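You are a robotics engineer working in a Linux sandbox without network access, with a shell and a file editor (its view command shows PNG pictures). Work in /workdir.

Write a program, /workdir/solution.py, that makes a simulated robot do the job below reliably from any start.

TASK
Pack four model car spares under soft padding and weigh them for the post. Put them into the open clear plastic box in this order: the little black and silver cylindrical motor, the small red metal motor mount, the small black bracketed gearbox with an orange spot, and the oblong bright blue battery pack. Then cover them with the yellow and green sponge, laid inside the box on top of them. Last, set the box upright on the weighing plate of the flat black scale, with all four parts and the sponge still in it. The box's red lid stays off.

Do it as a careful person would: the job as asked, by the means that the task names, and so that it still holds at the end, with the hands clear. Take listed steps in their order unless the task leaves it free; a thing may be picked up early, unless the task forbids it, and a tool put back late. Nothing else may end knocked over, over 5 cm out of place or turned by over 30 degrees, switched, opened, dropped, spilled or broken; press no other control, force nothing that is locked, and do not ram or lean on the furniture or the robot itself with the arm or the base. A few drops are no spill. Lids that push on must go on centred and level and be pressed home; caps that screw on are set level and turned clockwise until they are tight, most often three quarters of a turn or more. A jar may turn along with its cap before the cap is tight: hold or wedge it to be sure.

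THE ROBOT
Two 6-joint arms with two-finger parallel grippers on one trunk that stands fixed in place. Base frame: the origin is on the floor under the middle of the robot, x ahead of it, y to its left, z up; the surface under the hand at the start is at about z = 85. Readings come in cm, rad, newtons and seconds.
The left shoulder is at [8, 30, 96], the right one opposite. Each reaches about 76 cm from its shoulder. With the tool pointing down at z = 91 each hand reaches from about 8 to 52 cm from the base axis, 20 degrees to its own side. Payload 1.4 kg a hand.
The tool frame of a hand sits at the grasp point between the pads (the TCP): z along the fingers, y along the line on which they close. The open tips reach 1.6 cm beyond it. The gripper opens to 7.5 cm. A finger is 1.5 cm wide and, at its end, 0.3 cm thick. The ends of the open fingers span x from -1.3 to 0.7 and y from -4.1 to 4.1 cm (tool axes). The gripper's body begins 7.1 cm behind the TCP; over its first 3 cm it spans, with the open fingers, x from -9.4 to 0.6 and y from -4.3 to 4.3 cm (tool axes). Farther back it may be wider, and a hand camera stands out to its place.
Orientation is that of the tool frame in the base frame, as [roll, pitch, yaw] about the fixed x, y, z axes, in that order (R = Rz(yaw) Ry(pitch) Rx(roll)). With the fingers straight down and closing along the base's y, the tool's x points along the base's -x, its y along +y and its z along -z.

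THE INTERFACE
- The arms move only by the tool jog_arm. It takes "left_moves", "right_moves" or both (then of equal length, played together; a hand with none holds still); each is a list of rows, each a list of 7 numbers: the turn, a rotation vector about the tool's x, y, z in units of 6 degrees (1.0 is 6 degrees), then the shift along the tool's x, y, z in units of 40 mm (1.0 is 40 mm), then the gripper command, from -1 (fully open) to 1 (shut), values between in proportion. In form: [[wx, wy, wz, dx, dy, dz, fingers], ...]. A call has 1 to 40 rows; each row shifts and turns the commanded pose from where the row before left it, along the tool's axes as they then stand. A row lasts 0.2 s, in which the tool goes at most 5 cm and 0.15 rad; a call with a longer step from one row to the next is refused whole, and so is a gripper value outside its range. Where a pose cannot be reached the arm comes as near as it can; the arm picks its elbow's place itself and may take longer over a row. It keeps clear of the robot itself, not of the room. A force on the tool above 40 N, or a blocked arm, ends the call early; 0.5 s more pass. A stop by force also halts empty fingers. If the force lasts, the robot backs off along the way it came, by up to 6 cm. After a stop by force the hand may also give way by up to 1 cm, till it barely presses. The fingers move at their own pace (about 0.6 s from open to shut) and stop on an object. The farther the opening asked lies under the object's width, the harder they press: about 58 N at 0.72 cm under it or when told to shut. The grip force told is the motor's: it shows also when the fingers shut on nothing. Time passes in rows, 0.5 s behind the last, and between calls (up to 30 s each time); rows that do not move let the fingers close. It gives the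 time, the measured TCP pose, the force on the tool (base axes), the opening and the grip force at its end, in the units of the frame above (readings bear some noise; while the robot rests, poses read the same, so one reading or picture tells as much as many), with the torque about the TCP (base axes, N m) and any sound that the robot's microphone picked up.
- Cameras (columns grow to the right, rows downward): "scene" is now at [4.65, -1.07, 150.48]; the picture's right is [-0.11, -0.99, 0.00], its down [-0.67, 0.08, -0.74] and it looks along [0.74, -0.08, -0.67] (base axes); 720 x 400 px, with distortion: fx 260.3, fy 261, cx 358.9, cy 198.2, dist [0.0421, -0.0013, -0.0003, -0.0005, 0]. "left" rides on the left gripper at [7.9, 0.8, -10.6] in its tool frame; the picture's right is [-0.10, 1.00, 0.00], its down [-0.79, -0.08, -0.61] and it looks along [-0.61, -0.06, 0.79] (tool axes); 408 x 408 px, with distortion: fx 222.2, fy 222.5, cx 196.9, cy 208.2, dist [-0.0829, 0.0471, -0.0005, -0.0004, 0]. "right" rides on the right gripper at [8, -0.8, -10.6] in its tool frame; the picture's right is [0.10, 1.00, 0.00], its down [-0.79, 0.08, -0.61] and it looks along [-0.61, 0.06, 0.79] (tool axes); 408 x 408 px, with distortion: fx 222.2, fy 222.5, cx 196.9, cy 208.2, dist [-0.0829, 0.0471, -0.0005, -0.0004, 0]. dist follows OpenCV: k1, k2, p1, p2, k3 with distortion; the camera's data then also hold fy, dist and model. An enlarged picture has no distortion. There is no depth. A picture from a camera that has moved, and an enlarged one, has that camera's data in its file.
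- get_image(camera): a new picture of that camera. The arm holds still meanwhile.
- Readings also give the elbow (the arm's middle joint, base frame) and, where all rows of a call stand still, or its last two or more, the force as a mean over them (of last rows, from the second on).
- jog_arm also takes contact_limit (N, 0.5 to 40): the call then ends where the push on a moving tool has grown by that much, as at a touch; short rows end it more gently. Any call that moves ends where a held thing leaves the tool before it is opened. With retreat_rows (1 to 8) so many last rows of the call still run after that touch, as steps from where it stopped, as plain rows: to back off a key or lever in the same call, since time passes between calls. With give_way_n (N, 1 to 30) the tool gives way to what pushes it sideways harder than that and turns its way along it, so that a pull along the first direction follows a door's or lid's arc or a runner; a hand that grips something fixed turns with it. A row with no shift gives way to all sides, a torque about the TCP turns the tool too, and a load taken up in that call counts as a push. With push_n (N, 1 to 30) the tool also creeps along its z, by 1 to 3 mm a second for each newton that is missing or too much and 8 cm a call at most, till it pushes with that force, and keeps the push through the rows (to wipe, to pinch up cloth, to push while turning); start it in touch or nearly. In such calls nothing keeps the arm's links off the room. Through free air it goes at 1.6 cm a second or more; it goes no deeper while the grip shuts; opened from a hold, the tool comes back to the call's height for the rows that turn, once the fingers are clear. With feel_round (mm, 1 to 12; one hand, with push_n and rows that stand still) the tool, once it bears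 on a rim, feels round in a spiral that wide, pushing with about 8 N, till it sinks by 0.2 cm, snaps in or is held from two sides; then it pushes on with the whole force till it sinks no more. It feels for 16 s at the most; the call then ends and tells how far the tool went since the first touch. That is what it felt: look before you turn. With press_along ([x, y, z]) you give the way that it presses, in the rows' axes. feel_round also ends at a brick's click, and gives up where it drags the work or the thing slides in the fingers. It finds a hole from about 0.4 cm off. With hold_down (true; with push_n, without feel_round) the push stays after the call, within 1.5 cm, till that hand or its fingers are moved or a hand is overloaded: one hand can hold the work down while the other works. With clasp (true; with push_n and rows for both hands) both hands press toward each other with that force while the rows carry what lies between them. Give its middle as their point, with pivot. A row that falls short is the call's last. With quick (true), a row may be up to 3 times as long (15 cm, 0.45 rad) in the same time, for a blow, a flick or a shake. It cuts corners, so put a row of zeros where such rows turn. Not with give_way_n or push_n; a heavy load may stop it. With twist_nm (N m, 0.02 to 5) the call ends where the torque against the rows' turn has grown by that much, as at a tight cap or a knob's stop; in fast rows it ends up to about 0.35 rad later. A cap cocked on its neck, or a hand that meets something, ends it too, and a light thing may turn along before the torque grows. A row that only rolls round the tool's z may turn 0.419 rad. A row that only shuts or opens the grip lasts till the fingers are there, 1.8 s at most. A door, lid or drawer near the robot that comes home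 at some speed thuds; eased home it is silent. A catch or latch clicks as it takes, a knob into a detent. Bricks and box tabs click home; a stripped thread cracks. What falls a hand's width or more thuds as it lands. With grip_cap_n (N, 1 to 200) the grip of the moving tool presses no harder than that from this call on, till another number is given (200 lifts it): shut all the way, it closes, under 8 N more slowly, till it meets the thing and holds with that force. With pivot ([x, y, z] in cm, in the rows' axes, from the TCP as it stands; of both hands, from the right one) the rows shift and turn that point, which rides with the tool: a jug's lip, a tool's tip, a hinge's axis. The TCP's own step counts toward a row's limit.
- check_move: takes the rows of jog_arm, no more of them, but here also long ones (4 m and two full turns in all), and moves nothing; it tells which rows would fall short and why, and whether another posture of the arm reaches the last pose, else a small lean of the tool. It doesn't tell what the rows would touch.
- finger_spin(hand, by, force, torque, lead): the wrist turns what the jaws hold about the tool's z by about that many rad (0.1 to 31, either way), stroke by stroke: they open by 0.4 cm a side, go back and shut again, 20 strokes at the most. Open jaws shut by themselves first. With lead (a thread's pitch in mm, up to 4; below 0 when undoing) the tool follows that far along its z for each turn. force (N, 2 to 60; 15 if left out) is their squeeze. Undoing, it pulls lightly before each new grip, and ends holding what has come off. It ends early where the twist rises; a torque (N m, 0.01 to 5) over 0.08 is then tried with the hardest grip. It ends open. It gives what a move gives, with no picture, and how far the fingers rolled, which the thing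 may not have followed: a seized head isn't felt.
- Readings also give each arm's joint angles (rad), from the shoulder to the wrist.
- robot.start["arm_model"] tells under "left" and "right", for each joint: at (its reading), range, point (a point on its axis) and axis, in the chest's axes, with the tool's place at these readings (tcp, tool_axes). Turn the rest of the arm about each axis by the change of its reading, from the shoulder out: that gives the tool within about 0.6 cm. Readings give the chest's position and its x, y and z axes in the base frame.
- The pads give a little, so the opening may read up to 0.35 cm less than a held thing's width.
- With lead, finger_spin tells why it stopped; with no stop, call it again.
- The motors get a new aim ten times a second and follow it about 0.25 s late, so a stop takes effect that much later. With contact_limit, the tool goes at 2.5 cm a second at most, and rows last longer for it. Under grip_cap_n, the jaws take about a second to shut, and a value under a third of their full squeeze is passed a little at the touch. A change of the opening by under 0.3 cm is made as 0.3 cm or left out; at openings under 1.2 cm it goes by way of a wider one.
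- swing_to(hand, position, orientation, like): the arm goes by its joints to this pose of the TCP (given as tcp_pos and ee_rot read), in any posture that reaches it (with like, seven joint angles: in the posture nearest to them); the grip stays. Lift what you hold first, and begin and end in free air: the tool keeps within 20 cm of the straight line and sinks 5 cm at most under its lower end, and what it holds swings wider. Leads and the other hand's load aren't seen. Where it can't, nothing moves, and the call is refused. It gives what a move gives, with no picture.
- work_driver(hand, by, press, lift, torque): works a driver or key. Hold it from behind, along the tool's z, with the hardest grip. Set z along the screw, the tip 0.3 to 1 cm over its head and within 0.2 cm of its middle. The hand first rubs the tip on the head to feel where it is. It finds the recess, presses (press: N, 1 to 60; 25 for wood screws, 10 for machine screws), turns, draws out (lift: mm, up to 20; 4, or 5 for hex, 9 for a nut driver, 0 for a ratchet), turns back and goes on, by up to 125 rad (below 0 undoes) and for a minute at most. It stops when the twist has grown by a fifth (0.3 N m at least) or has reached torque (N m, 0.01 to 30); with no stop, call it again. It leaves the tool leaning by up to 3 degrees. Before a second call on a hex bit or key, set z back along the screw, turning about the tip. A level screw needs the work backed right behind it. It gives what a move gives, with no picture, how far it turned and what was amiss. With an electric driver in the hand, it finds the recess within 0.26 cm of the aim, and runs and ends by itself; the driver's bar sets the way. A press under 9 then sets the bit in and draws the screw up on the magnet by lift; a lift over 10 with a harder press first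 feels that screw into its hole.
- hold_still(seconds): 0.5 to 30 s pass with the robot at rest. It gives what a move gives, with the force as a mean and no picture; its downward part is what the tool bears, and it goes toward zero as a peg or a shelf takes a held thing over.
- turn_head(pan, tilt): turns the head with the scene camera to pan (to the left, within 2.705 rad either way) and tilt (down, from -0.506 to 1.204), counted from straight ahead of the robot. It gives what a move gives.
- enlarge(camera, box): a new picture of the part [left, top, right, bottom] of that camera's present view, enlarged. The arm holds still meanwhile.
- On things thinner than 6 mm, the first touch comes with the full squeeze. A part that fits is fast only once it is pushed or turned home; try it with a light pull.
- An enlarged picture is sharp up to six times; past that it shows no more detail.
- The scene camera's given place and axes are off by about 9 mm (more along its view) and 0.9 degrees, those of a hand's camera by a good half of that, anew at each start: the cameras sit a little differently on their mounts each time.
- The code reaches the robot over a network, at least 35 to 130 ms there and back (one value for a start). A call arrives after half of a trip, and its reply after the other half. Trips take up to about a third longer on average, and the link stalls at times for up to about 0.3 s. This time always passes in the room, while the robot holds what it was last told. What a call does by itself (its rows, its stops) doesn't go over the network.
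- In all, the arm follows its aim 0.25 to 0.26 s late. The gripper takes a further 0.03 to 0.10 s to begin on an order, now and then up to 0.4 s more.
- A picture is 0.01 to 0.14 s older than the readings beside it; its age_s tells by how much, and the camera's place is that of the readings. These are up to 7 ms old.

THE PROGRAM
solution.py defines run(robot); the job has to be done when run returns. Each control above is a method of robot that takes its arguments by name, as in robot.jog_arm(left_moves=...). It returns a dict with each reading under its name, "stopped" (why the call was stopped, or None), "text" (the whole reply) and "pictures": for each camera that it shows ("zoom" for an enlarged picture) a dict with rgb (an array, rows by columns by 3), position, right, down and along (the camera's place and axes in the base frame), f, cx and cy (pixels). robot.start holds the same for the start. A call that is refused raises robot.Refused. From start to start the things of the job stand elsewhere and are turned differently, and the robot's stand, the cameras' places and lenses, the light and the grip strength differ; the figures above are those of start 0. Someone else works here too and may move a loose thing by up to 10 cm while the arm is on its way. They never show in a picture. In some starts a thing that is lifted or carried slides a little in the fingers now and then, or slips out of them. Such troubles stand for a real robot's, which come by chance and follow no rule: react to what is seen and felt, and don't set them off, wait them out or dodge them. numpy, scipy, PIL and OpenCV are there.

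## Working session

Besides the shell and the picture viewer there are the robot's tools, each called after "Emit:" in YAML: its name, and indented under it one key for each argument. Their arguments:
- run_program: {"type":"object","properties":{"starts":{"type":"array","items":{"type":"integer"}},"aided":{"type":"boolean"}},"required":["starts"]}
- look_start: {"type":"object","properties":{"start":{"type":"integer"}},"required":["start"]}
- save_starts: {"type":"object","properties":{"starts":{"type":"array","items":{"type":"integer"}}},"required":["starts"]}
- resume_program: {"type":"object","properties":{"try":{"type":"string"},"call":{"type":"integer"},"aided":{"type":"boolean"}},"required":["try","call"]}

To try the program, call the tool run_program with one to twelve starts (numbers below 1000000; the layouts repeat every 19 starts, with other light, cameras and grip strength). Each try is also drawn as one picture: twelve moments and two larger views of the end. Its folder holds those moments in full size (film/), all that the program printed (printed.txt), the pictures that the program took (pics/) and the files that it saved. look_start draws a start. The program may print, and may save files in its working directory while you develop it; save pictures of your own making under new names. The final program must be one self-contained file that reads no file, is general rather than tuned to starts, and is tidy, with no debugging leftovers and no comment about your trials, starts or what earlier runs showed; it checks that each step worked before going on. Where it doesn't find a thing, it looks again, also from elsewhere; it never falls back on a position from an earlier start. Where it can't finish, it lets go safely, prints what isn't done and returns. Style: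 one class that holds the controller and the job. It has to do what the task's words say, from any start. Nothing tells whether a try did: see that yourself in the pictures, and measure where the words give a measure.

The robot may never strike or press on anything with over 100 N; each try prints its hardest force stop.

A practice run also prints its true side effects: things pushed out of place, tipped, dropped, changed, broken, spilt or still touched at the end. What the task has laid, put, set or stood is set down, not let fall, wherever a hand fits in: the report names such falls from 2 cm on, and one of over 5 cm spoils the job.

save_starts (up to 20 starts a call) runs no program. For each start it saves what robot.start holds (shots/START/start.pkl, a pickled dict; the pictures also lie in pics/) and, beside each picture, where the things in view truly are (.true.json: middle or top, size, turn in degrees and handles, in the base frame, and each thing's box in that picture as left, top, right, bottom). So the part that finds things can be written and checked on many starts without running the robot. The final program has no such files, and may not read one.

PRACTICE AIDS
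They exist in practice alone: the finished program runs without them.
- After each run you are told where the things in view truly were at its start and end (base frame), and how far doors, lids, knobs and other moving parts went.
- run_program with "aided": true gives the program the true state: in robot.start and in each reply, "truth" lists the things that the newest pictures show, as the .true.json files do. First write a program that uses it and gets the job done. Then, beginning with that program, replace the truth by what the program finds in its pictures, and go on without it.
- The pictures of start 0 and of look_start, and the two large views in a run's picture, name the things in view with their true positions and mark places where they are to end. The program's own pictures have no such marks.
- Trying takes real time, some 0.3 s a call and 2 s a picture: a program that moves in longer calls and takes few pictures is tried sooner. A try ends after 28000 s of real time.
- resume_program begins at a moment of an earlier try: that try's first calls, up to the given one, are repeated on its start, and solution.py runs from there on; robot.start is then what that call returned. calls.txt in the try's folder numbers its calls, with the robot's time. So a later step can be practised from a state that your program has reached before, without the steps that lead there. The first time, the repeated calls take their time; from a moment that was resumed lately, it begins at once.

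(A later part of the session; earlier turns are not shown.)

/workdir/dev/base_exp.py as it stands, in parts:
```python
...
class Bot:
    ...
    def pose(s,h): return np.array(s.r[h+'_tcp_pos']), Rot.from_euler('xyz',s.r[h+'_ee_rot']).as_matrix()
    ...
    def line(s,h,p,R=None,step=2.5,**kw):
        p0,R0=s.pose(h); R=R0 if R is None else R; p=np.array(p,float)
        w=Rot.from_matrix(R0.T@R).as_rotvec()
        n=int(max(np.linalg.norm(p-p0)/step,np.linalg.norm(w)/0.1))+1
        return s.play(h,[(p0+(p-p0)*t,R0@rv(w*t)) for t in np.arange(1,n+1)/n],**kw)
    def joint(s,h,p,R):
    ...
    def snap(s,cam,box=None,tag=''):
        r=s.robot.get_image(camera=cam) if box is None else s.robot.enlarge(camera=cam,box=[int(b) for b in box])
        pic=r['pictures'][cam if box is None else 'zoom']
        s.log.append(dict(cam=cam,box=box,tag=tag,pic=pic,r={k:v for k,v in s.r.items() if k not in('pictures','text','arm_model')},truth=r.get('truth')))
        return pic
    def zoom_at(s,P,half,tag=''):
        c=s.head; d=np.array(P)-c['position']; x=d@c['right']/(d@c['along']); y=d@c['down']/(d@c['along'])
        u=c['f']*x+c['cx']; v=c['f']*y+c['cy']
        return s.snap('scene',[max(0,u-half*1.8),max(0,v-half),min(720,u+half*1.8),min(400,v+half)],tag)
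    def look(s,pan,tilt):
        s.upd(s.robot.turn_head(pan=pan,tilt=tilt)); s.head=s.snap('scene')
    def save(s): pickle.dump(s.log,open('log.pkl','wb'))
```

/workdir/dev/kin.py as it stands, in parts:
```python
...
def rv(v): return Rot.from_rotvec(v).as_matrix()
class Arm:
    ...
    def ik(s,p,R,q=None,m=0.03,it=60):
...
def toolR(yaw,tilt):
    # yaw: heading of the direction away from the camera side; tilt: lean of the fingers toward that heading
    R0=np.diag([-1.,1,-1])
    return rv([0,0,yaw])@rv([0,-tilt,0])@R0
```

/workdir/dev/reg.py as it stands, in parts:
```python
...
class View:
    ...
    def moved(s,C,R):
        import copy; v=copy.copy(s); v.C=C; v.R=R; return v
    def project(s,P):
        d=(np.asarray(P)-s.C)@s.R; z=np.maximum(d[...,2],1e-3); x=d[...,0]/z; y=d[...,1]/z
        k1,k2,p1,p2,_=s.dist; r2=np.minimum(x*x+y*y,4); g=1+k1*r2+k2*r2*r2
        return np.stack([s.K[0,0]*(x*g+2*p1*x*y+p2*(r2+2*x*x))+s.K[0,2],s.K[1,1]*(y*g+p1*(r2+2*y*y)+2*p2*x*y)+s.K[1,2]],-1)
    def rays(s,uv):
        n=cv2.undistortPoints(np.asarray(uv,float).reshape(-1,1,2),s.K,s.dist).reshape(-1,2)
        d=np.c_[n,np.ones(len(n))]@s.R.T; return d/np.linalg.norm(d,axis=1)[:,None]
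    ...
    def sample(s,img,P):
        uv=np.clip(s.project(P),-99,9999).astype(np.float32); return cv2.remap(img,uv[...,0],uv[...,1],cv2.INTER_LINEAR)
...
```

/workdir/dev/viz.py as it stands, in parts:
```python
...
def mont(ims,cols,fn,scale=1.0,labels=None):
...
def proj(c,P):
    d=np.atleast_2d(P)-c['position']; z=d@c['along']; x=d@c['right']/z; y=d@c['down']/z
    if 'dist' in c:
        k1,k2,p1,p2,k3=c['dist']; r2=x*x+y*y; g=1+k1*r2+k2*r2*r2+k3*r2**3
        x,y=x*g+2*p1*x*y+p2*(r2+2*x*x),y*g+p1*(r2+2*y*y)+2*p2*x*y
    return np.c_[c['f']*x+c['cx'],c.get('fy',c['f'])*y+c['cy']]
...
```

View /tmp/a.png

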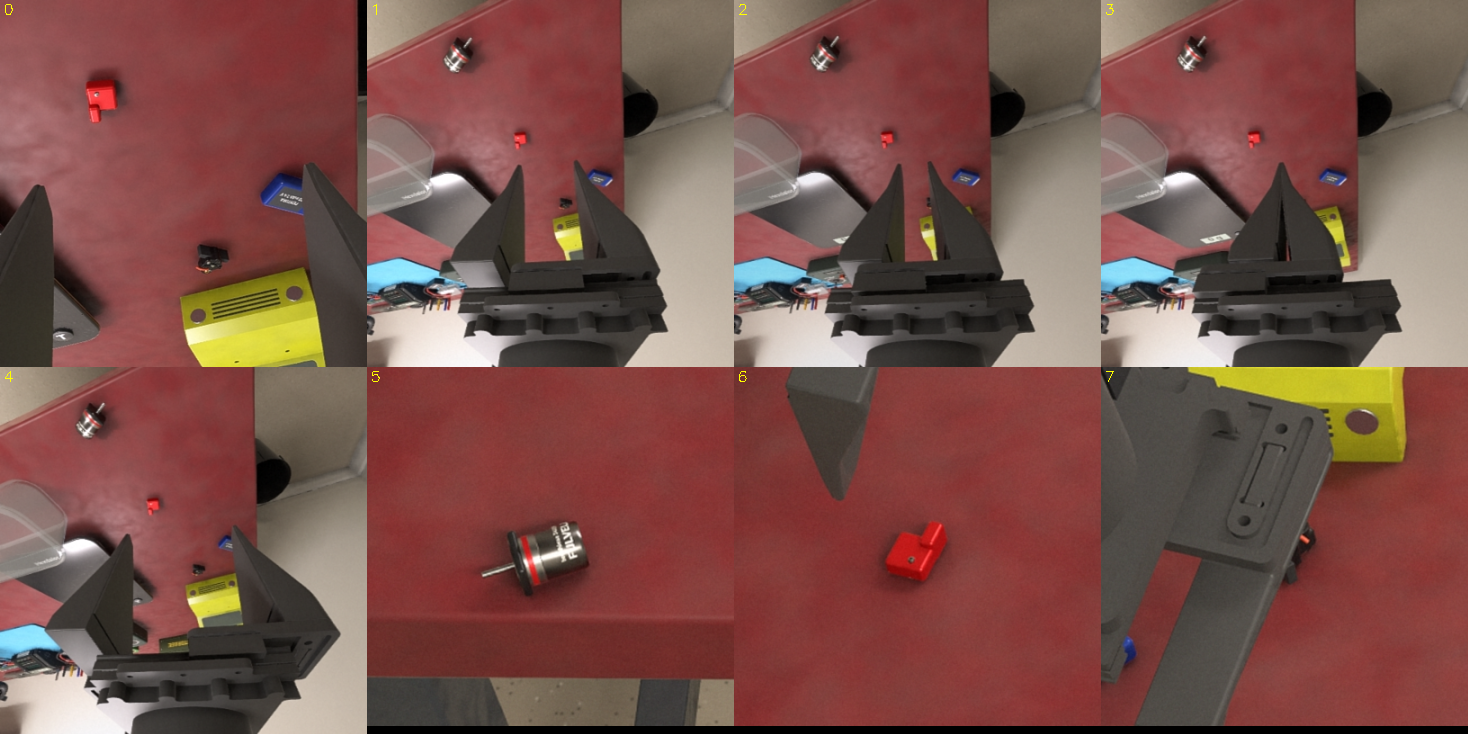

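```bash
cd /workdir/dev && python3 -c "
from viz import *
np.set_printoptions(suppress=True,precision=3,linewidth=200)
L=pickle.load(open('../runs/004_start0/log.pkl','rb'))
S=L[-1]['steps']
for i in range(74,86): print(i,S[i][0],S[i][5],S[i][1],S[i][6],S[i][2])
from scipy.spatial.transform import Rotation as Rot
ims=[]
for h in ('left','right'):
  for i in (0,2,5,9,12):
    s=pickle.load(open(f'../shots/{i}/start.pkl','rb')); c=s['pictures'][h]
    R=Rot.from_euler('xyz',s[h+'_ee_rot']).as_matrix(); p=np.array(s[h+'_tcp_pos'])
    print(h,i,R.T@(c['position']-p),R.T@c['along'],R.T@c['right'],c['cx'],c['cy'],c['f'])
    im=cv2.resize(c['rgb'][150:230,115:295],None,fx=2,fy=2)
    for y in (-3.75,3.75):
        u=(proj(c,p+R@[0,y,1.6])[0]-[115,150])*2+.5; cv2.circle(im,tuple(u.round().astype(int)),2,(0,255,0),-1)
    ims.append(im)
mont(ims,4,'/tmp/a.png')
"
```

```text
74 [0, 0, -0.3] 73.1 [46.23, 21.09, 86.85] [3.138, 0.276, 2.967] [0.22, 0.511, 0.0, 1.614, 0.74, 1.587, 0.042]
75 [0, 0, -0.3] 73.8 [46.23, 21.09, 86.82] [3.138, 0.276, 2.967] [0.22, 0.513, 0.0, 1.616, 0.738, 1.587, 0.042]
76 [0, 0, -0.3] 74.7 [46.26, 21.12, 86.81] [-3.14, 0.276, 2.967] [0.216, 0.513, 0.0, 1.616, 0.737, 1.581, 0.04]
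77 [0, 0, -0.3] 75.5 [46.24, 21.08, 86.78] [-3.14, 0.279, 2.965] [0.218, 0.51, 0.0, 1.621, 0.731, 1.581, 0.04]
78 [0, 0, 4] 76.5 [45.57, 21.14, 87.87] [-3.142, 0.24, 2.964] [0.22, 0.508, 0.0, 1.576, 0.819, 1.581, 0.04]
79 [0, 0, -5] 77.8 [45.83, 21.19, 87.72] [-3.141, 0.253, 2.964] [0.218, 0.506, 0.0, 1.585, 0.798, 1.58, 0.038]
80 [0, 0, 0] 78.7 [45.84, 21.17, 87.72] [-3.141, 0.253, 2.964] [0.218, 0.506, 0.0, 1.585, 0.798, 1.581, 0.038]
81 [0, 0, 0.3] 79.5 [45.91, 21.15, 87.84] [-3.141, 0.253, 2.964] [0.218, 0.506, 0.0, 1.58, 0.801, 1.581, 0.038]
82 [0, 0, 0.3] 80.2 [45.85, 21.18, 87.98] [-3.141, 0.251, 2.964] [0.218, 0.506, 0.0, 1.574, 0.812, 1.581, 0.038]
83 [0, 0, 0.3] 81.0 [45.93, 21.19, 88.3] [-3.141, 0.251, 2.966] [0.216, 0.506, 0.0, 1.562, 0.822, 1.58, 0.038]
84 [0, 0, 8] 82.2 [46.07, 21.09, 96.27] [3.142, 0.244, 2.964] [0.218, 0.487, 0.0, 1.272, 1.14, 1.581, 0.04]
85 [0, 0, 0] 83.2 [46.07, 21.11, 96.27] [3.142, 0.243, 2.965] [0.218, 0.487, 0.0, 1.272, 1.14, 1.581, 0.04]
left 0 [  7.914   0.723 -10.65 ] [-0.608 -0.059  0.792] [-0.099  0.995 -0.001] 196.9 208.2 222.2
left 2 [  7.953   0.741 -10.641] [-0.61  -0.059  0.79 ] [-0.098  0.995 -0.001] 196.9 208.2 222.2
left 5 [  7.984   0.79  -10.635] [-0.611 -0.059  0.79 ] [-0.097  0.995 -0.001] 196.9 208.2 222.2
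left 9 [  7.956   0.807 -10.64 ] [-0.61  -0.059  0.79 ] [-0.097  0.995 -0.   ] 196.9 208.2 222.2
left 12 [  7.954   0.761 -10.65 ] [-0.61 -0.06  0.79] [-0.098  0.995 -0.   ] 196.9 208.2 222.2
right 0 [  8.013  -0.812 -10.614] [-0.61  0.06  0.79] [ 0.095  0.995 -0.002] 196.9 208.2 222.2
right 2 [  8.018  -0.801 -10.646] [-0.61   0.059  0.79 ] [ 0.096  0.995 -0.   ] 196.9 208.2 222.2
right 5 [  7.917  -0.785 -10.623] [-0.61  0.06  0.79] [0.098 0.995 0.   ] 196.9 208.2 222.2
right 9 [  7.894  -0.803 -10.629] [-0.609  0.06   0.791] [0.099 0.995 0.   ] 196.9 208.2 222.2
right 12 [  7.921  -0.766 -10.625] [-0.61  0.06  0.79] [ 0.097  0.995 -0.001] 196.9 208.2 222.2
```

View /tmp/a.png

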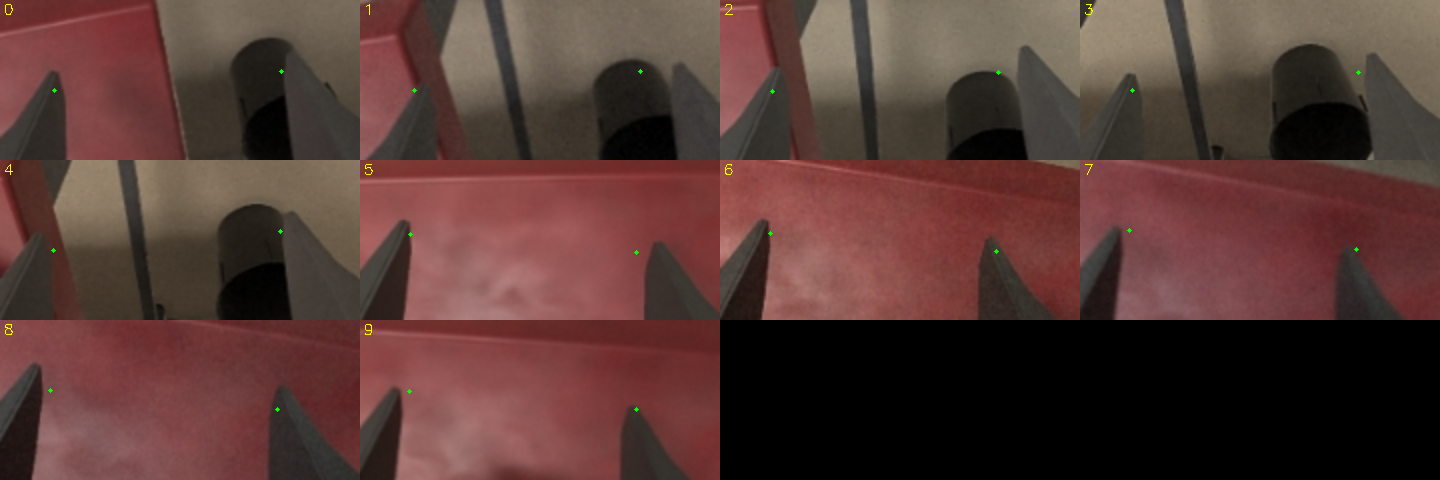

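```bash
cd /workdir/dev && cat > e3.py <<'EOF'
def run(robot):
    b=Bot(robot); rad=np.radians
    for h,sg in (('left',1),('right',-1)):
        p,R=b.pose(h); b.line(h,p+[0,0,8])
        b.joint(h,[22,sg*55,101],toolR(sg*rad(57),rad(10)))
    b.look(0,0.9); T={t['name']:t for t in b.log[-1]['truth']}
    for P in ([46,20,85],[68,22,85],[46,-24,85],[68,-26,85],[56,-2,85]): b.zoom_at(P,50,'map')
    b.zoom_at([55,-2,85],100,'wide')
    for n in ('brushless motor','motor mount','small bracketed gearbox','small battery pack'): b.zoom_at(T[n]['centre'],25,'part')
    b.zoom_at(T['food box']['centre'],36,'box')
    c=np.array(T['food box']['centre']); yaw=rad(T['scale pan']['yaw']-90); u=np.array([np.cos(yaw),np.sin(yaw),0]); v=np.array([-u[1],u[0],0]); pan=np.array(T['scale pan']['top'])
    for h,sg in (('left',1),('right',-1)):
        for k,(du,dv) in enumerate(((-16,17*sg),(-8,(20 if sg>0 else -32)))):
            p=pan+u*du+v*dv; p[2]=97; az=np.arctan2(p[1]-sg*30,p[0]-6)
            d=np.hypot(p[1]-sg*30,p[0]-6)
            if d>60: p[:2]=np.array([6,sg*30])+60*np.array([np.cos(az),np.sin(az)])
            for tilt in (5,15,25,35,45):
                if b.arm[h].ik(p,toolR(az,rad(tilt)),m=0.08) is not None: break
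            if b.joint(h,p,toolR(az,rad(tilt))) is None: continue
            b.snap(h,tag='hover'); b.snap(h,[110,105,290,285],'tips')
        b.joint(h,[22,sg*55,101],toolR(sg*rad(57),rad(10)))
    b.save()
EOF
cat kin.py base_exp.py e3.py > ../solution.py
```

```text
(no output)
```

Emit:
run_program:
  starts: [1,3,7,8,10,11,12,14]
  aided: true

```text
start 1: the program ran to its end; ended at 33 s after 31 calls; force stops 0; side effects: none; picture: runs/005_start1/film.png
truly, at the start (base frame, cm): brushless motor middle [49.7, 31.8, 85.8], turned 88.0 degrees; food box middle [51.8, 6.4, 88.0], turned -89.0 degrees; motor mount middle [68.2, 17.6, 85.5], turned 68.0 degrees; small bracketed gearbox middle [62.7, 18.4, 85.6], turned -153.0 degrees; small battery pack middle [58.1, 31.3, 85.5], turned -63.0 degrees; sponge middle [59.7, -24.6, 86.6]; scale pan top [69.2, 5.0, 86.8], turned 90.0 degrees
truly, at the end (base frame, cm): brushless motor middle [49.7, 31.8, 85.8], turned 88.0 degrees; food box middle [51.8, 6.4, 88.0], turned -89.0 degrees; motor mount middle [68.2, 17.6, 85.5], turned 68.0 degrees; small bracketed gearbox middle [62.7, 18.4, 85.6], turned -153.0 degrees; small battery pack middle [58.1, 31.3, 85.5], turned -63.0 degrees; sponge middle [59.7, -24.6, 86.6]; scale pan top [69.2, 5.0, 86.8], turned 90.0 degrees
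truly, parts that move: scale tare button slides from 0 (shut) to 2 (open) mm: -0 at the start, -0 to -0 on the way, -0 at the end; radio power switch slides from 0 (shut) to 10 (open) mm: 0 at the start, 0 to 0 on the way, 0 at the end; front right wheel turns from 0 (shut) to 360 (open) degrees: -0 at the start, -0 to -0 on the way, -0 at the end; battery strap turns from 0 (shut) to 180 (open) degrees: 180 at the start, 180 to 180 on the way, 180 at the end; front left wheel turns from 0 (shut) to 360 (open) degrees: -0 at the start, -0 to -0 on the way, -0 at the end; steering tie rod turns from 0 (shut) to 30 (open) degrees: -0 at the start, -0 to -0 on the way, -0 at the end

start 3: the program ran to its end; ended at 30 s after 31 calls; force stops 0; side effects: none; picture: runs/005_start3/film.png
truly, at the start (base frame, cm): brushless motor middle [43.4, 23.5, 85.8], turned 148.0 degrees; food box middle [45.0, -5.0, 88.0], turned -90.0 degrees; motor mount middle [39.1, 6.9, 85.5], turned -172.0 degrees; small bracketed gearbox middle [60.9, 10.2, 85.6], turned -84.0 degrees; small battery pack middle [48.4, 21.4, 85.5], turned 104.0 degrees; sponge middle [50.9, -34.9, 86.6]; scale pan top [59.2, -5.0, 86.8], turned 90.0 degrees; scale middle [61.0, -5.0, 85.9], turned 90.0 degrees; scale tare button middle [69.6, 0.5, 86.9], slid to -0.0 (shut 0.0, open 0.2); front right wheel middle [73.1, -58.0, 96.6], turned to -0.0 degrees (shut 0.0, open 360.0); light kit lead middle [74.3, -58.5, 85.9], turned -90.0 degrees
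truly, at the end (base frame, cm): brushless motor middle [43.4, 23.5, 85.8], turned 148.0 degrees; food box middle [45.0, -5.0, 88.0], turned -90.0 degrees; motor mount middle [39.1, 6.9, 85.5], turned -172.0 degrees; small bracketed gearbox middle [60.9, 10.2, 85.6], turned -84.0 degrees; small battery pack middle [48.4, 21.4, 85.5], turned 104.0 degrees; sponge middle [50.9, -34.9, 86.6]; scale pan top [59.2, -5.0, 86.8], turned 90.0 degrees
truly, parts that move: scale tare button slides from 0 (shut) to 2 (open) mm: -0 at the start, -0 to -0 on the way, -0 at the end; front right wheel turns from 0 (shut) to 360 (open) degrees: -0 at the start, -0 to -0 on the way, -0 at the end; battery strap turns from 0 (shut) to 180 (open) degrees: 180 at the start, 180 to 180 on the way, 180 at the end; front left wheel turns from 0 (shut) to 360 (open) degrees: -0 at the start, -0 to -0 on the way, -0 at the end; steering tie rod turns from 0 (shut) to 30 (open) degrees: -0 at the start, -0 to -0 on the way, -0 at the end; left steering knuckle turns from 0 (shut) to 28 (open) degrees: 0 at the start, 0 to 0 on the way, 0 at the end

start 7: the program ran to its end; ended at 29 s after 31 calls; force stops 0; side effects: none; picture: runs/005_start7/film.png
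truly, at the start (base frame, cm): brushless motor middle [39.0, 5.5, 85.8], turned 114.0 degrees; food box middle [42.2, -9.9, 88.0], turned -96.0 degrees; motor mount middle [52.6, 3.0, 85.5], turned 70.0 degrees; small bracketed gearbox middle [62.9, 2.8, 85.6], turned 93.0 degrees; small battery pack middle [43.7, 2.3, 85.5], turned -69.0 degrees; sponge middle [45.3, -25.7, 86.6]; scale pan top [59.2, -10.0, 86.8], turned 90.0 degrees; scale middle [61.0, -10.0, 85.9], turned 90.0 degrees
truly, at the end (base frame, cm): brushless motor middle [39.0, 5.5, 85.8], turned 114.0 degrees; food box middle [42.2, -9.9, 88.0], turned -96.0 degrees; motor mount middle [52.6, 3.0, 85.5], turned 70.0 degrees; small bracketed gearbox middle [62.9, 2.8, 85.6], turned 93.0 degrees; small battery pack middle [43.7, 2.3, 85.5], turned -69.0 degrees; sponge middle [45.3, -25.7, 86.6]; scale pan top [59.2, -10.0, 86.8], turned 90.0 degrees
truly, parts that move: scale tare button slides from 0 (shut) to 2 (open) mm: -0 at the start, -0 to -0 on the way, -0 at the end; radio power switch slides from 0 (shut) to 10 (open) mm: 0 at the start, 0 to 0 on the way, 0 at the end; front right wheel turns from 0 (shut) to 360 (open) degrees: -0 at the start, -0 to -0 on the way, -0 at the end; battery strap turns from 0 (shut) to 180 (open) degrees: 180 at the start, 180 to 180 on the way, 180 at the end; front left wheel turns from 0 (shut) to 360 (open) degrees: -0 at the start, -0 to -0 on the way, -0 at the end; steering stick turns from 0 (shut) to 25 (open) degrees: -0 at the start, -0 to -0 on the way, -0 at the end

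start 8: the program ran to its end; ended at 27 s after 31 calls; force stops 0; side effects: none; picture: runs/005_start8/film.png
truly, at the start (base frame, cm): brushless motor middle [39.1, 13.3, 85.8], turned 94.0 degrees; food box middle [40.0, -10.0, 88.0], turned -90.0 degrees; motor mount middle [40.6, 1.9, 85.5], turned 33.0 degrees; small bracketed gearbox middle [49.7, 18.8, 85.6], turned -138.0 degrees; small battery pack middle [48.8, 13.8, 85.5], turned 75.0 degrees; sponge middle [43.4, -33.8, 86.6]; scale pan top [54.2, -10.0, 86.8], turned 90.0 degrees; scale middle [56.0, -10.0, 85.9], turned 90.0 degrees; scale tare button middle [64.6, -4.5, 86.9], slid to -0.0 (shut 0.0, open 0.2); pickup body shell middle [78.9, 10.5, 88.8], turned -90.0 degrees
truly, at the end (base frame, cm): brushless motor middle [39.1, 13.3, 85.8], turned 94.0 degrees; food box middle [40.0, -10.0, 88.0], turned -90.0 degrees; motor mount middle [40.6, 1.9, 85.5], turned 33.0 degrees; small bracketed gearbox middle [49.7, 18.8, 85.6], turned -138.0 degrees; small battery pack middle [48.8, 13.8, 85.5], turned 75.0 degrees; sponge middle [43.4, -33.8, 86.6]; scale pan top [54.2, -10.0, 86.8], turned 90.0 degrees
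truly, parts that move: scale tare button slides from 0 (shut) to 2 (open) mm: -0 at the start, -0 to -0 on the way, -0 at the end; radio power switch slides from 0 (shut) to 10 (open) mm: 0 at the start, 0 to 0 on the way, 0 at the end; front right wheel turns from 0 (shut) to 360 (open) degrees: -0 at the start, -0 to -0 on the way, -0 at the end; battery strap turns from 0 (shut) to 180 (open) degrees: 180 at the start, 180 to 180 on the way, 180 at the end; front left wheel turns from 0 (shut) to 360 (open) degrees: -0 at the start, -0 to -0 on the way, -0 at the end; steering stick turns from 0 (shut) to 25 (open) degrees: -0 at the start, -0 to -0 on the way, -0 at the end

start 10: the program ran to its end; ended at 33 s after 31 calls; force stops 0; side effects: none; picture: runs/005_start10/film.png
truly, at the start (base frame, cm): brushless motor middle [39.8, 10.4, 85.8], turned 44.0 degrees; food box middle [51.7, -6.3, 88.0], turned -48.0 degrees; motor mount middle [59.8, 17.5, 85.5], turned 120.0 degrees; small bracketed gearbox middle [50.7, 7.8, 85.6], turned -45.0 degrees; small battery pack middle [51.6, 23.2, 85.5], turned 117.0 degrees; sponge middle [74.7, -18.0, 86.6]; scale pan top [66.6, 3.0, 86.8], turned 135.0 degrees; pickup body shell middle [69.6, 35.0, 88.8], turned -45.0 degrees; scale middle [67.9, 4.2, 85.9], turned 135.0 degrees
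truly, at the end (base frame, cm): brushless motor middle [39.8, 10.4, 85.8], turned 44.0 degrees; food box middle [51.7, -6.3, 88.0], turned -48.0 degrees; motor mount middle [59.8, 17.5, 85.5], turned 120.0 degrees; small bracketed gearbox middle [50.7, 7.8, 85.6], turned -45.0 degrees; small battery pack middle [51.6, 23.2, 85.5], turned 117.0 degrees; sponge middle [74.7, -18.0, 86.6]; scale pan top [66.6, 3.0, 86.8], turned 135.0 degrees
truly, parts that move: scale tare button slides from 0 (shut) to 2 (open) mm: -0 at the start, -0 to -0 on the way, -0 at the end

start 11: the program ran to its end; ended at 30 s after 31 calls; force stops 0; side effects: none; picture: runs/005_start11/film.png
truly, at the start (base frame, cm): brushless motor middle [41.3, 14.1, 85.8], turned 180.0 degrees; food box middle [45.0, -5.0, 88.0], turned -90.0 degrees; motor mount middle [49.0, 17.7, 85.5], turned 33.0 degrees; small bracketed gearbox middle [68.0, 17.2, 85.6], turned 1.0 degrees; small battery pack middle [47.1, 12.4, 85.5], turned -22.0 degrees; sponge middle [51.3, -29.2, 86.6]; scale pan top [59.2, -5.0, 86.8], turned 90.0 degrees; scale middle [61.0, -5.0, 85.9], turned 90.0 degrees; scale tare button middle [69.6, 0.5, 86.9], slid to -0.0 (shut 0.0, open 0.2); front right wheel middle [73.1, -58.0, 96.6], turned to -0.0 degrees (shut 0.0, open 360.0); light kit lead middle [74.3, -58.5, 85.9], turned -90.0 degrees
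truly, at the end (base frame, cm): brushless motor middle [41.3, 14.1, 85.8], turned 180.0 degrees; food box middle [45.0, -5.0, 88.0], turned -90.0 degrees; motor mount middle [49.0, 17.7, 85.5], turned 33.0 degrees; small bracketed gearbox middle [68.0, 17.2, 85.6], turned 1.0 degrees; small battery pack middle [47.1, 12.4, 85.5], turned -22.0 degrees; sponge middle [51.3, -29.2, 86.6]; scale pan top [59.2, -5.0, 86.8], turned 90.0 degrees
truly, parts that move: scale tare button slides from 0 (shut) to 2 (open) mm: -0 at the start, -0 to -0 on the way, -0 at the end; front right wheel turns from 0 (shut) to 360 (open) degrees: -0 at the start, -0 to -0 on the way, -0 at the end; radio power switch slides from 0 (shut) to 10 (open) mm: 0 at the start, 0 to 0 on the way, 0 at the end; battery strap turns from 0 (shut) to 180 (open) degrees: 180 at the start, 180 to 180 on the way, 180 at the end; front left wheel turns from 0 (shut) to 360 (open) degrees: -0 at the start, -0 to -0 on the way, -0 at the end

start 12: the program ran to its end; ended at 30 s after 31 calls; force stops 0; side effects: none; picture: runs/005_start12/film.png
truly, at the start (base frame, cm): brushless motor middle [48.3, 22.8, 85.8], turned -52.0 degrees; food box middle [45.0, -5.0, 88.0], turned -90.0 degrees; motor mount middle [42.4, 15.9, 85.5], turned -90.0 degrees; small bracketed gearbox middle [56.0, 21.8, 85.6], turned -77.0 degrees; small battery pack middle [42.8, 22.3, 85.5], turned -126.0 degrees; sponge middle [50.9, -28.2, 86.6]; scale pan top [59.2, -5.0, 86.8], turned 90.0 degrees; scale middle [61.0, -5.0, 85.9], turned 90.0 degrees; scale tare button middle [69.6, 0.5, 86.9], slid to -0.0 (shut 0.0, open 0.2); front right wheel middle [73.1, -58.0, 96.6], turned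 to -0.0 degrees (shut 0.0, open 360.0); light kit lead middle [74.3, -58.5, 85.9], turned -90.0 degrees
truly, at the end (base frame, cm): brushless motor middle [48.3, 22.8, 85.8], turned -52.0 degrees; food box middle [45.0, -5.0, 88.0], turned -90.0 degrees; motor mount middle [42.4, 15.9, 85.5], turned -90.0 degrees; small bracketed gearbox middle [56.0, 21.8, 85.6], turned -77.0 degrees; small battery pack middle [42.8, 22.3, 85.5], turned -126.0 degrees; sponge middle [50.9, -28.2, 86.6]; scale pan top [59.2, -5.0, 86.8], turned 90.0 degrees
truly, parts that move: scale tare button slides from 0 (shut) to 2 (open) mm: -0 at the start, -0 to -0 on the way, -0 at the end; front right wheel turns from 0 (shut) to 360 (open) degrees: -0 at the start, -0 to -0 on the way, -0 at the end; battery strap turns from 0 (shut) to 180 (open) degrees: 180 at the start, 180 to 180 on the way, 180 at the end; front left wheel turns from 0 (shut) to 360 (open) degrees: -0 at the start, -0 to -0 on the way, -0 at the end; steering tie rod turns from 0 (shut) to 30 (open) degrees: -0 at the start, -0 to -0 on the way, -0 at the end; left steering knuckle turns from 0 (shut) to 28 (open) degrees: 0 at the start, 0 to 0 on the way, 0 at the end

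start 14: the program ran to its end; ended at 31 s after 31 calls; force stops 0; side effects: none; picture: runs/005_start14/film.png
truly, at the start (base frame, cm): brushless motor middle [43.3, 12.7, 85.8], turned 22.0 degrees; food box middle [54.7, -9.1, 88.0], turned -53.0 degrees; motor mount middle [53.9, 22.7, 85.5], turned -35.0 degrees; small bracketed gearbox middle [47.1, 8.3, 85.6], turned 28.0 degrees; small battery pack middle [47.7, 16.3, 85.5], turned -166.0 degrees; sponge middle [76.7, -24.9, 86.6]; scale pan top [66.6, 3.0, 86.8], turned 135.0 degrees; pickup body shell middle [69.6, 35.0, 88.8], turned -45.0 degrees; scale middle [67.9, 4.2, 85.9], turned 135.0 degrees
truly, at the end (base frame, cm): brushless motor middle [43.3, 12.7, 85.8], turned 22.0 degrees; food box middle [54.7, -9.1, 88.0], turned -53.0 degrees; motor mount middle [53.9, 22.7, 85.5], turned -35.0 degrees; small bracketed gearbox middle [47.1, 8.3, 85.6], turned 28.0 degrees; small battery pack middle [47.7, 16.3, 85.5], turned -166.0 degrees; sponge middle [76.7, -24.9, 86.6]; scale pan top [66.6, 3.0, 86.8], turned 135.0 degrees
truly, parts that move: scale tare button slides from 0 (shut) to 2 (open) mm: -0 at the start, -0 to -0 on the way, -0 at the end
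```

```bash
cd /workdir/dev && python3 -c "
from viz import *
ims=[];tips=[]
for n in (1,3,7,8,10,11,12,14):
    L=pickle.load(open(f'../runs/005_start{n}/log.pkl','rb'))
    T={t['name']:t for t in L[0]['truth']}
    row=[]
    for l,name in zip([l for l in L if l['tag']=='part'],('brushless motor','motor mount','small bracketed gearbox','small battery pack')):
        u=proj(l['pic'],np.array(T[name]['centre']))[0].astype(int)
        row.append(l['pic']['rgb'][max(0,u[1]-85):u[1]+85,u[0]-90:u[0]+90])
    ims.append(row)
    tips+=[l['pic']['rgb'] for l in L if l['tag']=='tips'][::2]
mont([ims[j][i] for i in range(4) for j in range(8)],8,'/tmp/a.png',1.0,labels=[1,3,7,8,10,11,12,14]*4)
mont(tips,6,'/tmp/b.png',0.55)
print([l['pic']['f'] for l in L])
"
```

```text
[253.6, 1015.6, 1017.3, 1015.6, 1017.3, 1014.8, 510.1, 2029.7, 2029.7, 2026.4, 2029.7, 1409.5, 222.2, 491.1, 222.2, 491.1, 222.2, 491.1, 222.2, 491.1]
```

View /tmp/a.png

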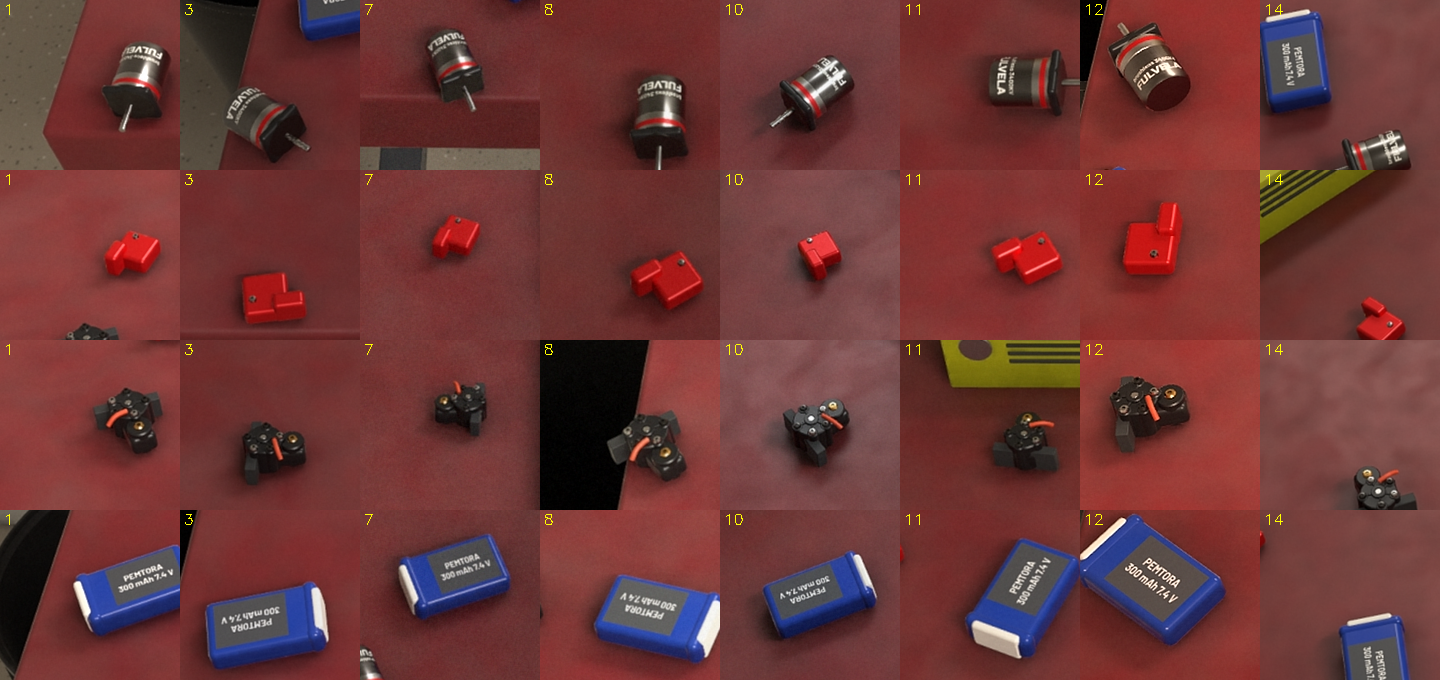

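View /tmp/b.png

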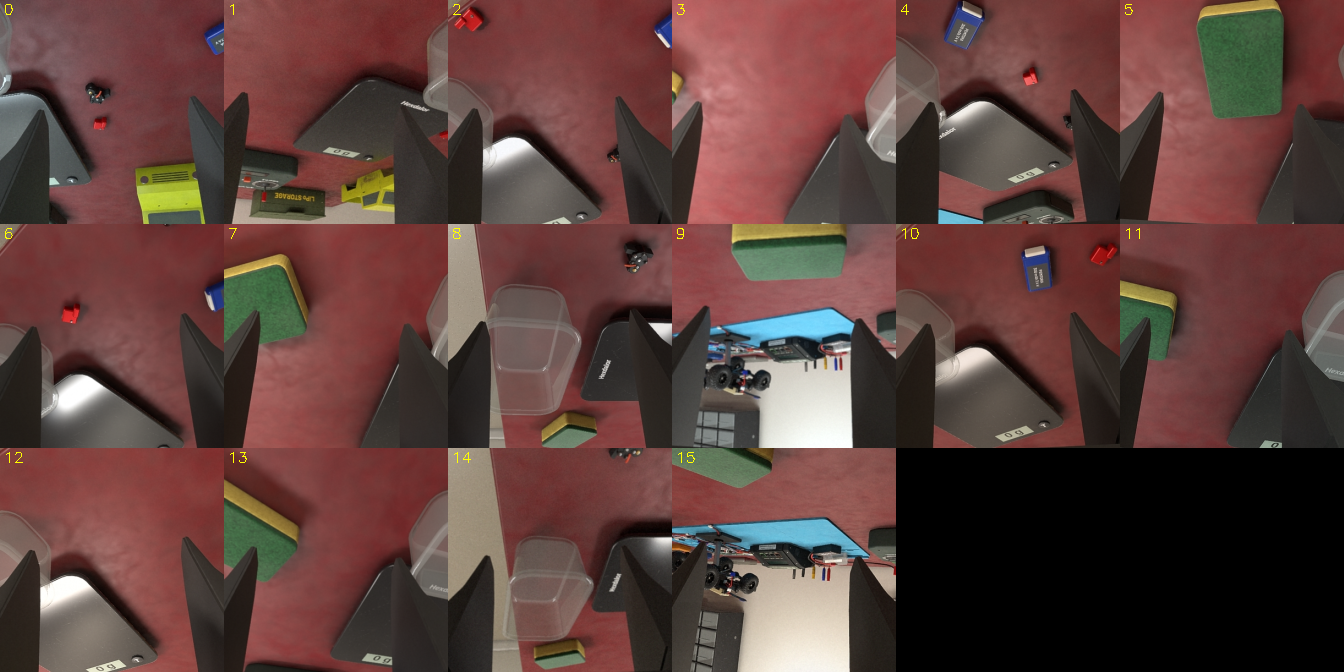

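```bash
cd /workdir/dev && cat > t2.py <<'EOF'
import pickle
from reg import *
from viz import mont
np.set_printoptions(suppress=True,precision=2,linewidth=200)
def toolview(pic,r,h):
    v=View(pic); R=Rot.from_euler('xyz',r[h+'_ee_rot']).as_matrix(); p=np.array(r[h+'_tcp_pos'])
    return v.moved(R.T@(v.C-p),R.T@v.R)
S=[pickle.load(open(f'../shots/{i}/start.pkl','rb')) for i in range(19)]
VS=[(h,i,toolview(s['pictures'][h],s,h)) for h in ('left','right') for i,s in enumerate(S)]
v0=VS[19][2]
f=cv2.resize(v0.rgb,None,fx=4,fy=4,interpolation=cv2.INTER_CUBIC).astype(float); red=f[...,0]-f[...,1]
edges=[]
for (a,b) in ((30,190),(230,370)):
    L=[];Rr=[]
    for row in range(178*4,285*4,2):
        m=red[row,a*4:b*4]<22; idx=np.nonzero(m)[0]
        if len(idx)<2: continue
        L.append([(idx[0]-.5+a*4+.5)/4-.5,(row+.5)/4-.5]); Rr.append([(idx[-1]+.5+a*4+.5)/4-.5,(row+.5)/4-.5])
    edges.append((np.array(L),np.array(Rr)))
outer=[edges[0][0],edges[1][1][edges[1][1][:,1]<240]]; inner=[edges[0][1],edges[1][0]]
def model(v):
    out=[]
    for k,sg in enumerate((-1,1)):
        d=v.rays(inner[k]); Pi=v.C+d*((sg*3.78-v.C[1])/d[:,1])[:,None]
        d=v.rays(outer[k]); Po=v.C+d*((0.5-v.C[0])/d[:,0])[:,None]
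        out.append((Pi,Po))
    return out
def score_setup(v,lines):
    g=cv2.GaussianBlur(np.log(v.rgb.astype(np.float32)+20),(0,0),0.8); gx=cv2.Sobel(g,cv2.CV_32F,1,0)/8; gy=cv2.Sobel(g,cv2.CV_32F,0,1)/8
    P=np.vstack([(l[1:]+l[:-1])/2 for l in lines]); t=np.vstack([np.diff(v.project(l),axis=0) for l in lines]); t/=np.linalg.norm(t,axis=1)[:,None]
    from scipy.ndimage import map_coordinates
    def sc(D):
        uv=v.project(P[None]-D[:,None]); c=[uv[...,1],uv[...,0]]
        e=sum((map_coordinates(gx[...,k],c,order=1)*t[:,1]-map_coordinates(gy[...,k],c,order=1)*t[:,0])**2 for k in range(3))
        return (e**0.25).mean(1)
    return sc
def fit(v,lines):
    sc=score_setup(v,lines); best=np.zeros(3)
    for span,n in ((1.4,19),(0.2,9),(0.05,7)):
        a=np.linspace(-span,span,n); D=best+np.stack(np.meshgrid(a,a,a),-1).reshape(-1,3); s=sc(D); best=D[s.argmax()]
    return best,s.max()
off=np.array([0,-0.4,0.])
if __name__=='__main__':
  for it in range(3):
    M=model(v0.moved(v0.C+off,v0.R)); lines=[l[::8] for m in M for l in m]
    F=[fit(v,lines) for h,i,v in VS]; D=np.array([f[0] for f in F])
    print(off,'mean',D.mean(0),'L',D[:19].mean(0),'R',D[19:].mean(0),'sd',D.std(0),'self',D[19],min(f[1] for f in F))
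    off=D[19]-D.mean(0)
  for k in range(2):
    print('inner',M[k][0][[0,2,5,10,20,35,50,80,110,140,170]].tolist().__repr__()[:0],M[k][0][[0,2,5,10,20,35,50,80,110,140,170]][:,[0,2]].ravel())
    idx=[i for i in (0,2,5,10,20,35,50,80,110,140,170,200) if i<len(M[k][1])]
    print('outer',M[k][1][idx][:,[1,2]].ravel())
  print(D.T)
EOF
time python3 t2.py
```

```text
[ 0.  -0.4  0. ] mean [ 0.42 -0.21 -0.98] L [ 0.31 -0.23 -1.01] R [ 0.54 -0.2  -0.95] sd [0.46 0.37 0.5 ] self [ 0.05 -0.42 -0.28] 0.3633677262470677
[-0.37 -0.2   0.7 ] mean [ 0.1  -0.03 -0.33] L [ 0.02 -0.07 -0.42] R [ 0.18  0.   -0.25] sd [0.47 0.34 0.55] self [-0.33 -0.22  0.43] 0.4182591514764779
[-0.42 -0.19  0.77] mean [ 0.04 -0.02 -0.25] L [-0.04 -0.06 -0.32] R [ 0.12  0.01 -0.19] sd [0.47 0.34 0.55] self [-0.38 -0.21  0.5 ] 0.42100611313459496
inner  [ 0.79  1.13  0.55  1.4   0.47  1.38  0.32  1.33  0.02  1.24 -0.38  1.05 -0.75  0.78 -1.39  0.14 -1.96 -0.55 -2.36 -1.37 -2.73 -2.14]
outer [-4.01  1.57 -4.06  1.45 -4.08  1.28 -4.14  1.   -4.24  0.46 -4.38 -0.28 -4.49 -0.95 -4.98 -2.17 -5.42 -3.2  -5.8  -4.08 -6.08 -4.83 -6.12 -5.48]
inner  [ 0.63  1.36  0.39  1.61  0.28  1.61  0.12  1.56 -0.28  1.58 -0.75  1.39 -1.06  1.01 -1.74  0.34 -2.33 -0.4  -2.87 -1.15 -3.34 -1.91]
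outer [ 3.92  1.58  4.01  1.48  4.04  1.32  4.1   1.06  4.19  0.56  4.32 -0.14  4.43 -0.78  4.85 -1.91]
[[ 0.09  0.11 -0.12  0.33  0.61 -0.36 -0.61  0.19 -0.17 -0.02 -0.38 -0.11 -0.4   0.81  0.78 -0.53  0.26 -0.36 -0.84 -0.38 -0.45  0.53  0.33  0.79  0.64  0.66  0.33 -0.42 -0.36 -0.71  0.31  0.5
   0.02 -0.29 -0.17  0.03  0.02  0.97]
 [-0.22 -0.43 -0.83  0.59  0.42 -0.61 -0.23  0.11 -0.03 -0.28 -0.12  0.24 -0.03 -0.07  0.16  0.23 -0.12 -0.34  0.43 -0.21  0.48  0.17  0.29 -0.61  0.33 -0.66 -0.24  0.07  0.17 -0.17  0.47  0.22
   0.38 -0.07 -0.33 -0.11  0.17 -0.14]
 [-0.73  0.1   0.42 -0.67 -0.88 -0.26  0.08 -0.88 -0.23 -0.48 -0.33 -0.72  0.06 -0.58 -1.19  0.46 -0.92 -0.06  0.74  0.5   0.57 -0.98  0.21 -1.65 -0.52 -0.24 -0.87 -0.14 -0.18 -0.1  -0.73 -0.22
  -0.21  0.41  0.56 -0.47 -0.    0.47]]
real	0m20.462s
user	0m19.184s
sys	0m1.309s
```

```bash
cd /workdir/dev && cat > t3.py <<'EOF'
from t2 import *
from scipy.ndimage import map_coordinates
L=pickle.load(open('../runs/004_start0/log.pkl','rb'))
J=[(toolview(l['pic'],l['r'],'left'),l['r']['left_grip_width']) for l in L if l['tag']=='jaws']
def apex(v,guess):
    f=cv2.resize(v.rgb,None,fx=8,fy=8,interpolation=cv2.INTER_CUBIC).astype(float); red=f[...,0]-f[...,1]
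    u,w=(guess*8).astype(int); m=red[w-60:w+60,u-60:u+60]<38
    yy,xx=np.nonzero(m); top=yy.min(); k=yy<top+16
    return np.array([(xx[k].mean()+u-60+.5)/8-.5,(top+w-60)/8-.5])
A=[]
for v,w in J:
    if w<1: continue
    g=v.project(np.array([[0.5,-w/2-.2,1.6],[0.5,w/2+.2,1.6]]))+[3,-3]
    a=np.array([apex(v,x) for x in g]); A.append((v,w,a)); print(w,a.ravel())
def res(x): return np.concatenate([(v.moved(v.C+x[:3],v.R@rv([0,0,x[4]])).project(np.array([[0.5,-w/2-x[3],1.6],[0.5,w/2+x[3],1.6]]))-a).ravel() for v,w,a in A])
s=least_squares(res,np.zeros(5)); print(s.x,s.fun)
x=s.x; ims=[]
for v,w in (J[3],J[2]):
    v=v.moved(v.C+x[:3],v.R@rv([0,0,x[4]]))
    # front-face plane x=0.5 as seen straight on, and the inner face
    Y,Z=np.meshgrid(np.arange(-7,7,.02),np.arange(2.5,-7.5,-.02)); im=v.sample((255*(v.rgb/255.)**0.5).astype(np.uint8),np.dstack([Y*0+.5,Y,Z])); im[25::50,::3]=255; im[::3,::50]=255; ims.append(im)
L=pickle.load(open('../runs/003_start0/log.pkl','rb')); l=[l for l in L if l['tag']=='shape'][3]; v=toolview(l['pic'],l['r'],'left')
for y in (3.75,-3.75):
    X,Z=np.meshgrid(np.arange(-11,3,.02),np.arange(3.5,-8.5,-.02)); im=v.sample((255*(v.rgb/255.)**0.5).astype(np.uint8),np.dstack([X,X*0+y,Z])); im[25::50,::3]=255; im[::3,::50]=255; ims.append(im)
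mont(ims,2,'/tmp/a.png',0.9)
EOF
python3 t3.py
```

```text
3.8 [168.62 182.75 232.04 177.75]
1.91 [182.83 181.38 217.14 178.88]
7.49 [141.1  184.75 260.69 175.12]
[-0.1  -0.26 -0.2   0.16 -0.01] [-0.   -0.05 -0.02 -0.12  0.07  0.23  0.06 -0.01 -0.06 -0.08 -0.04  0.03]
```

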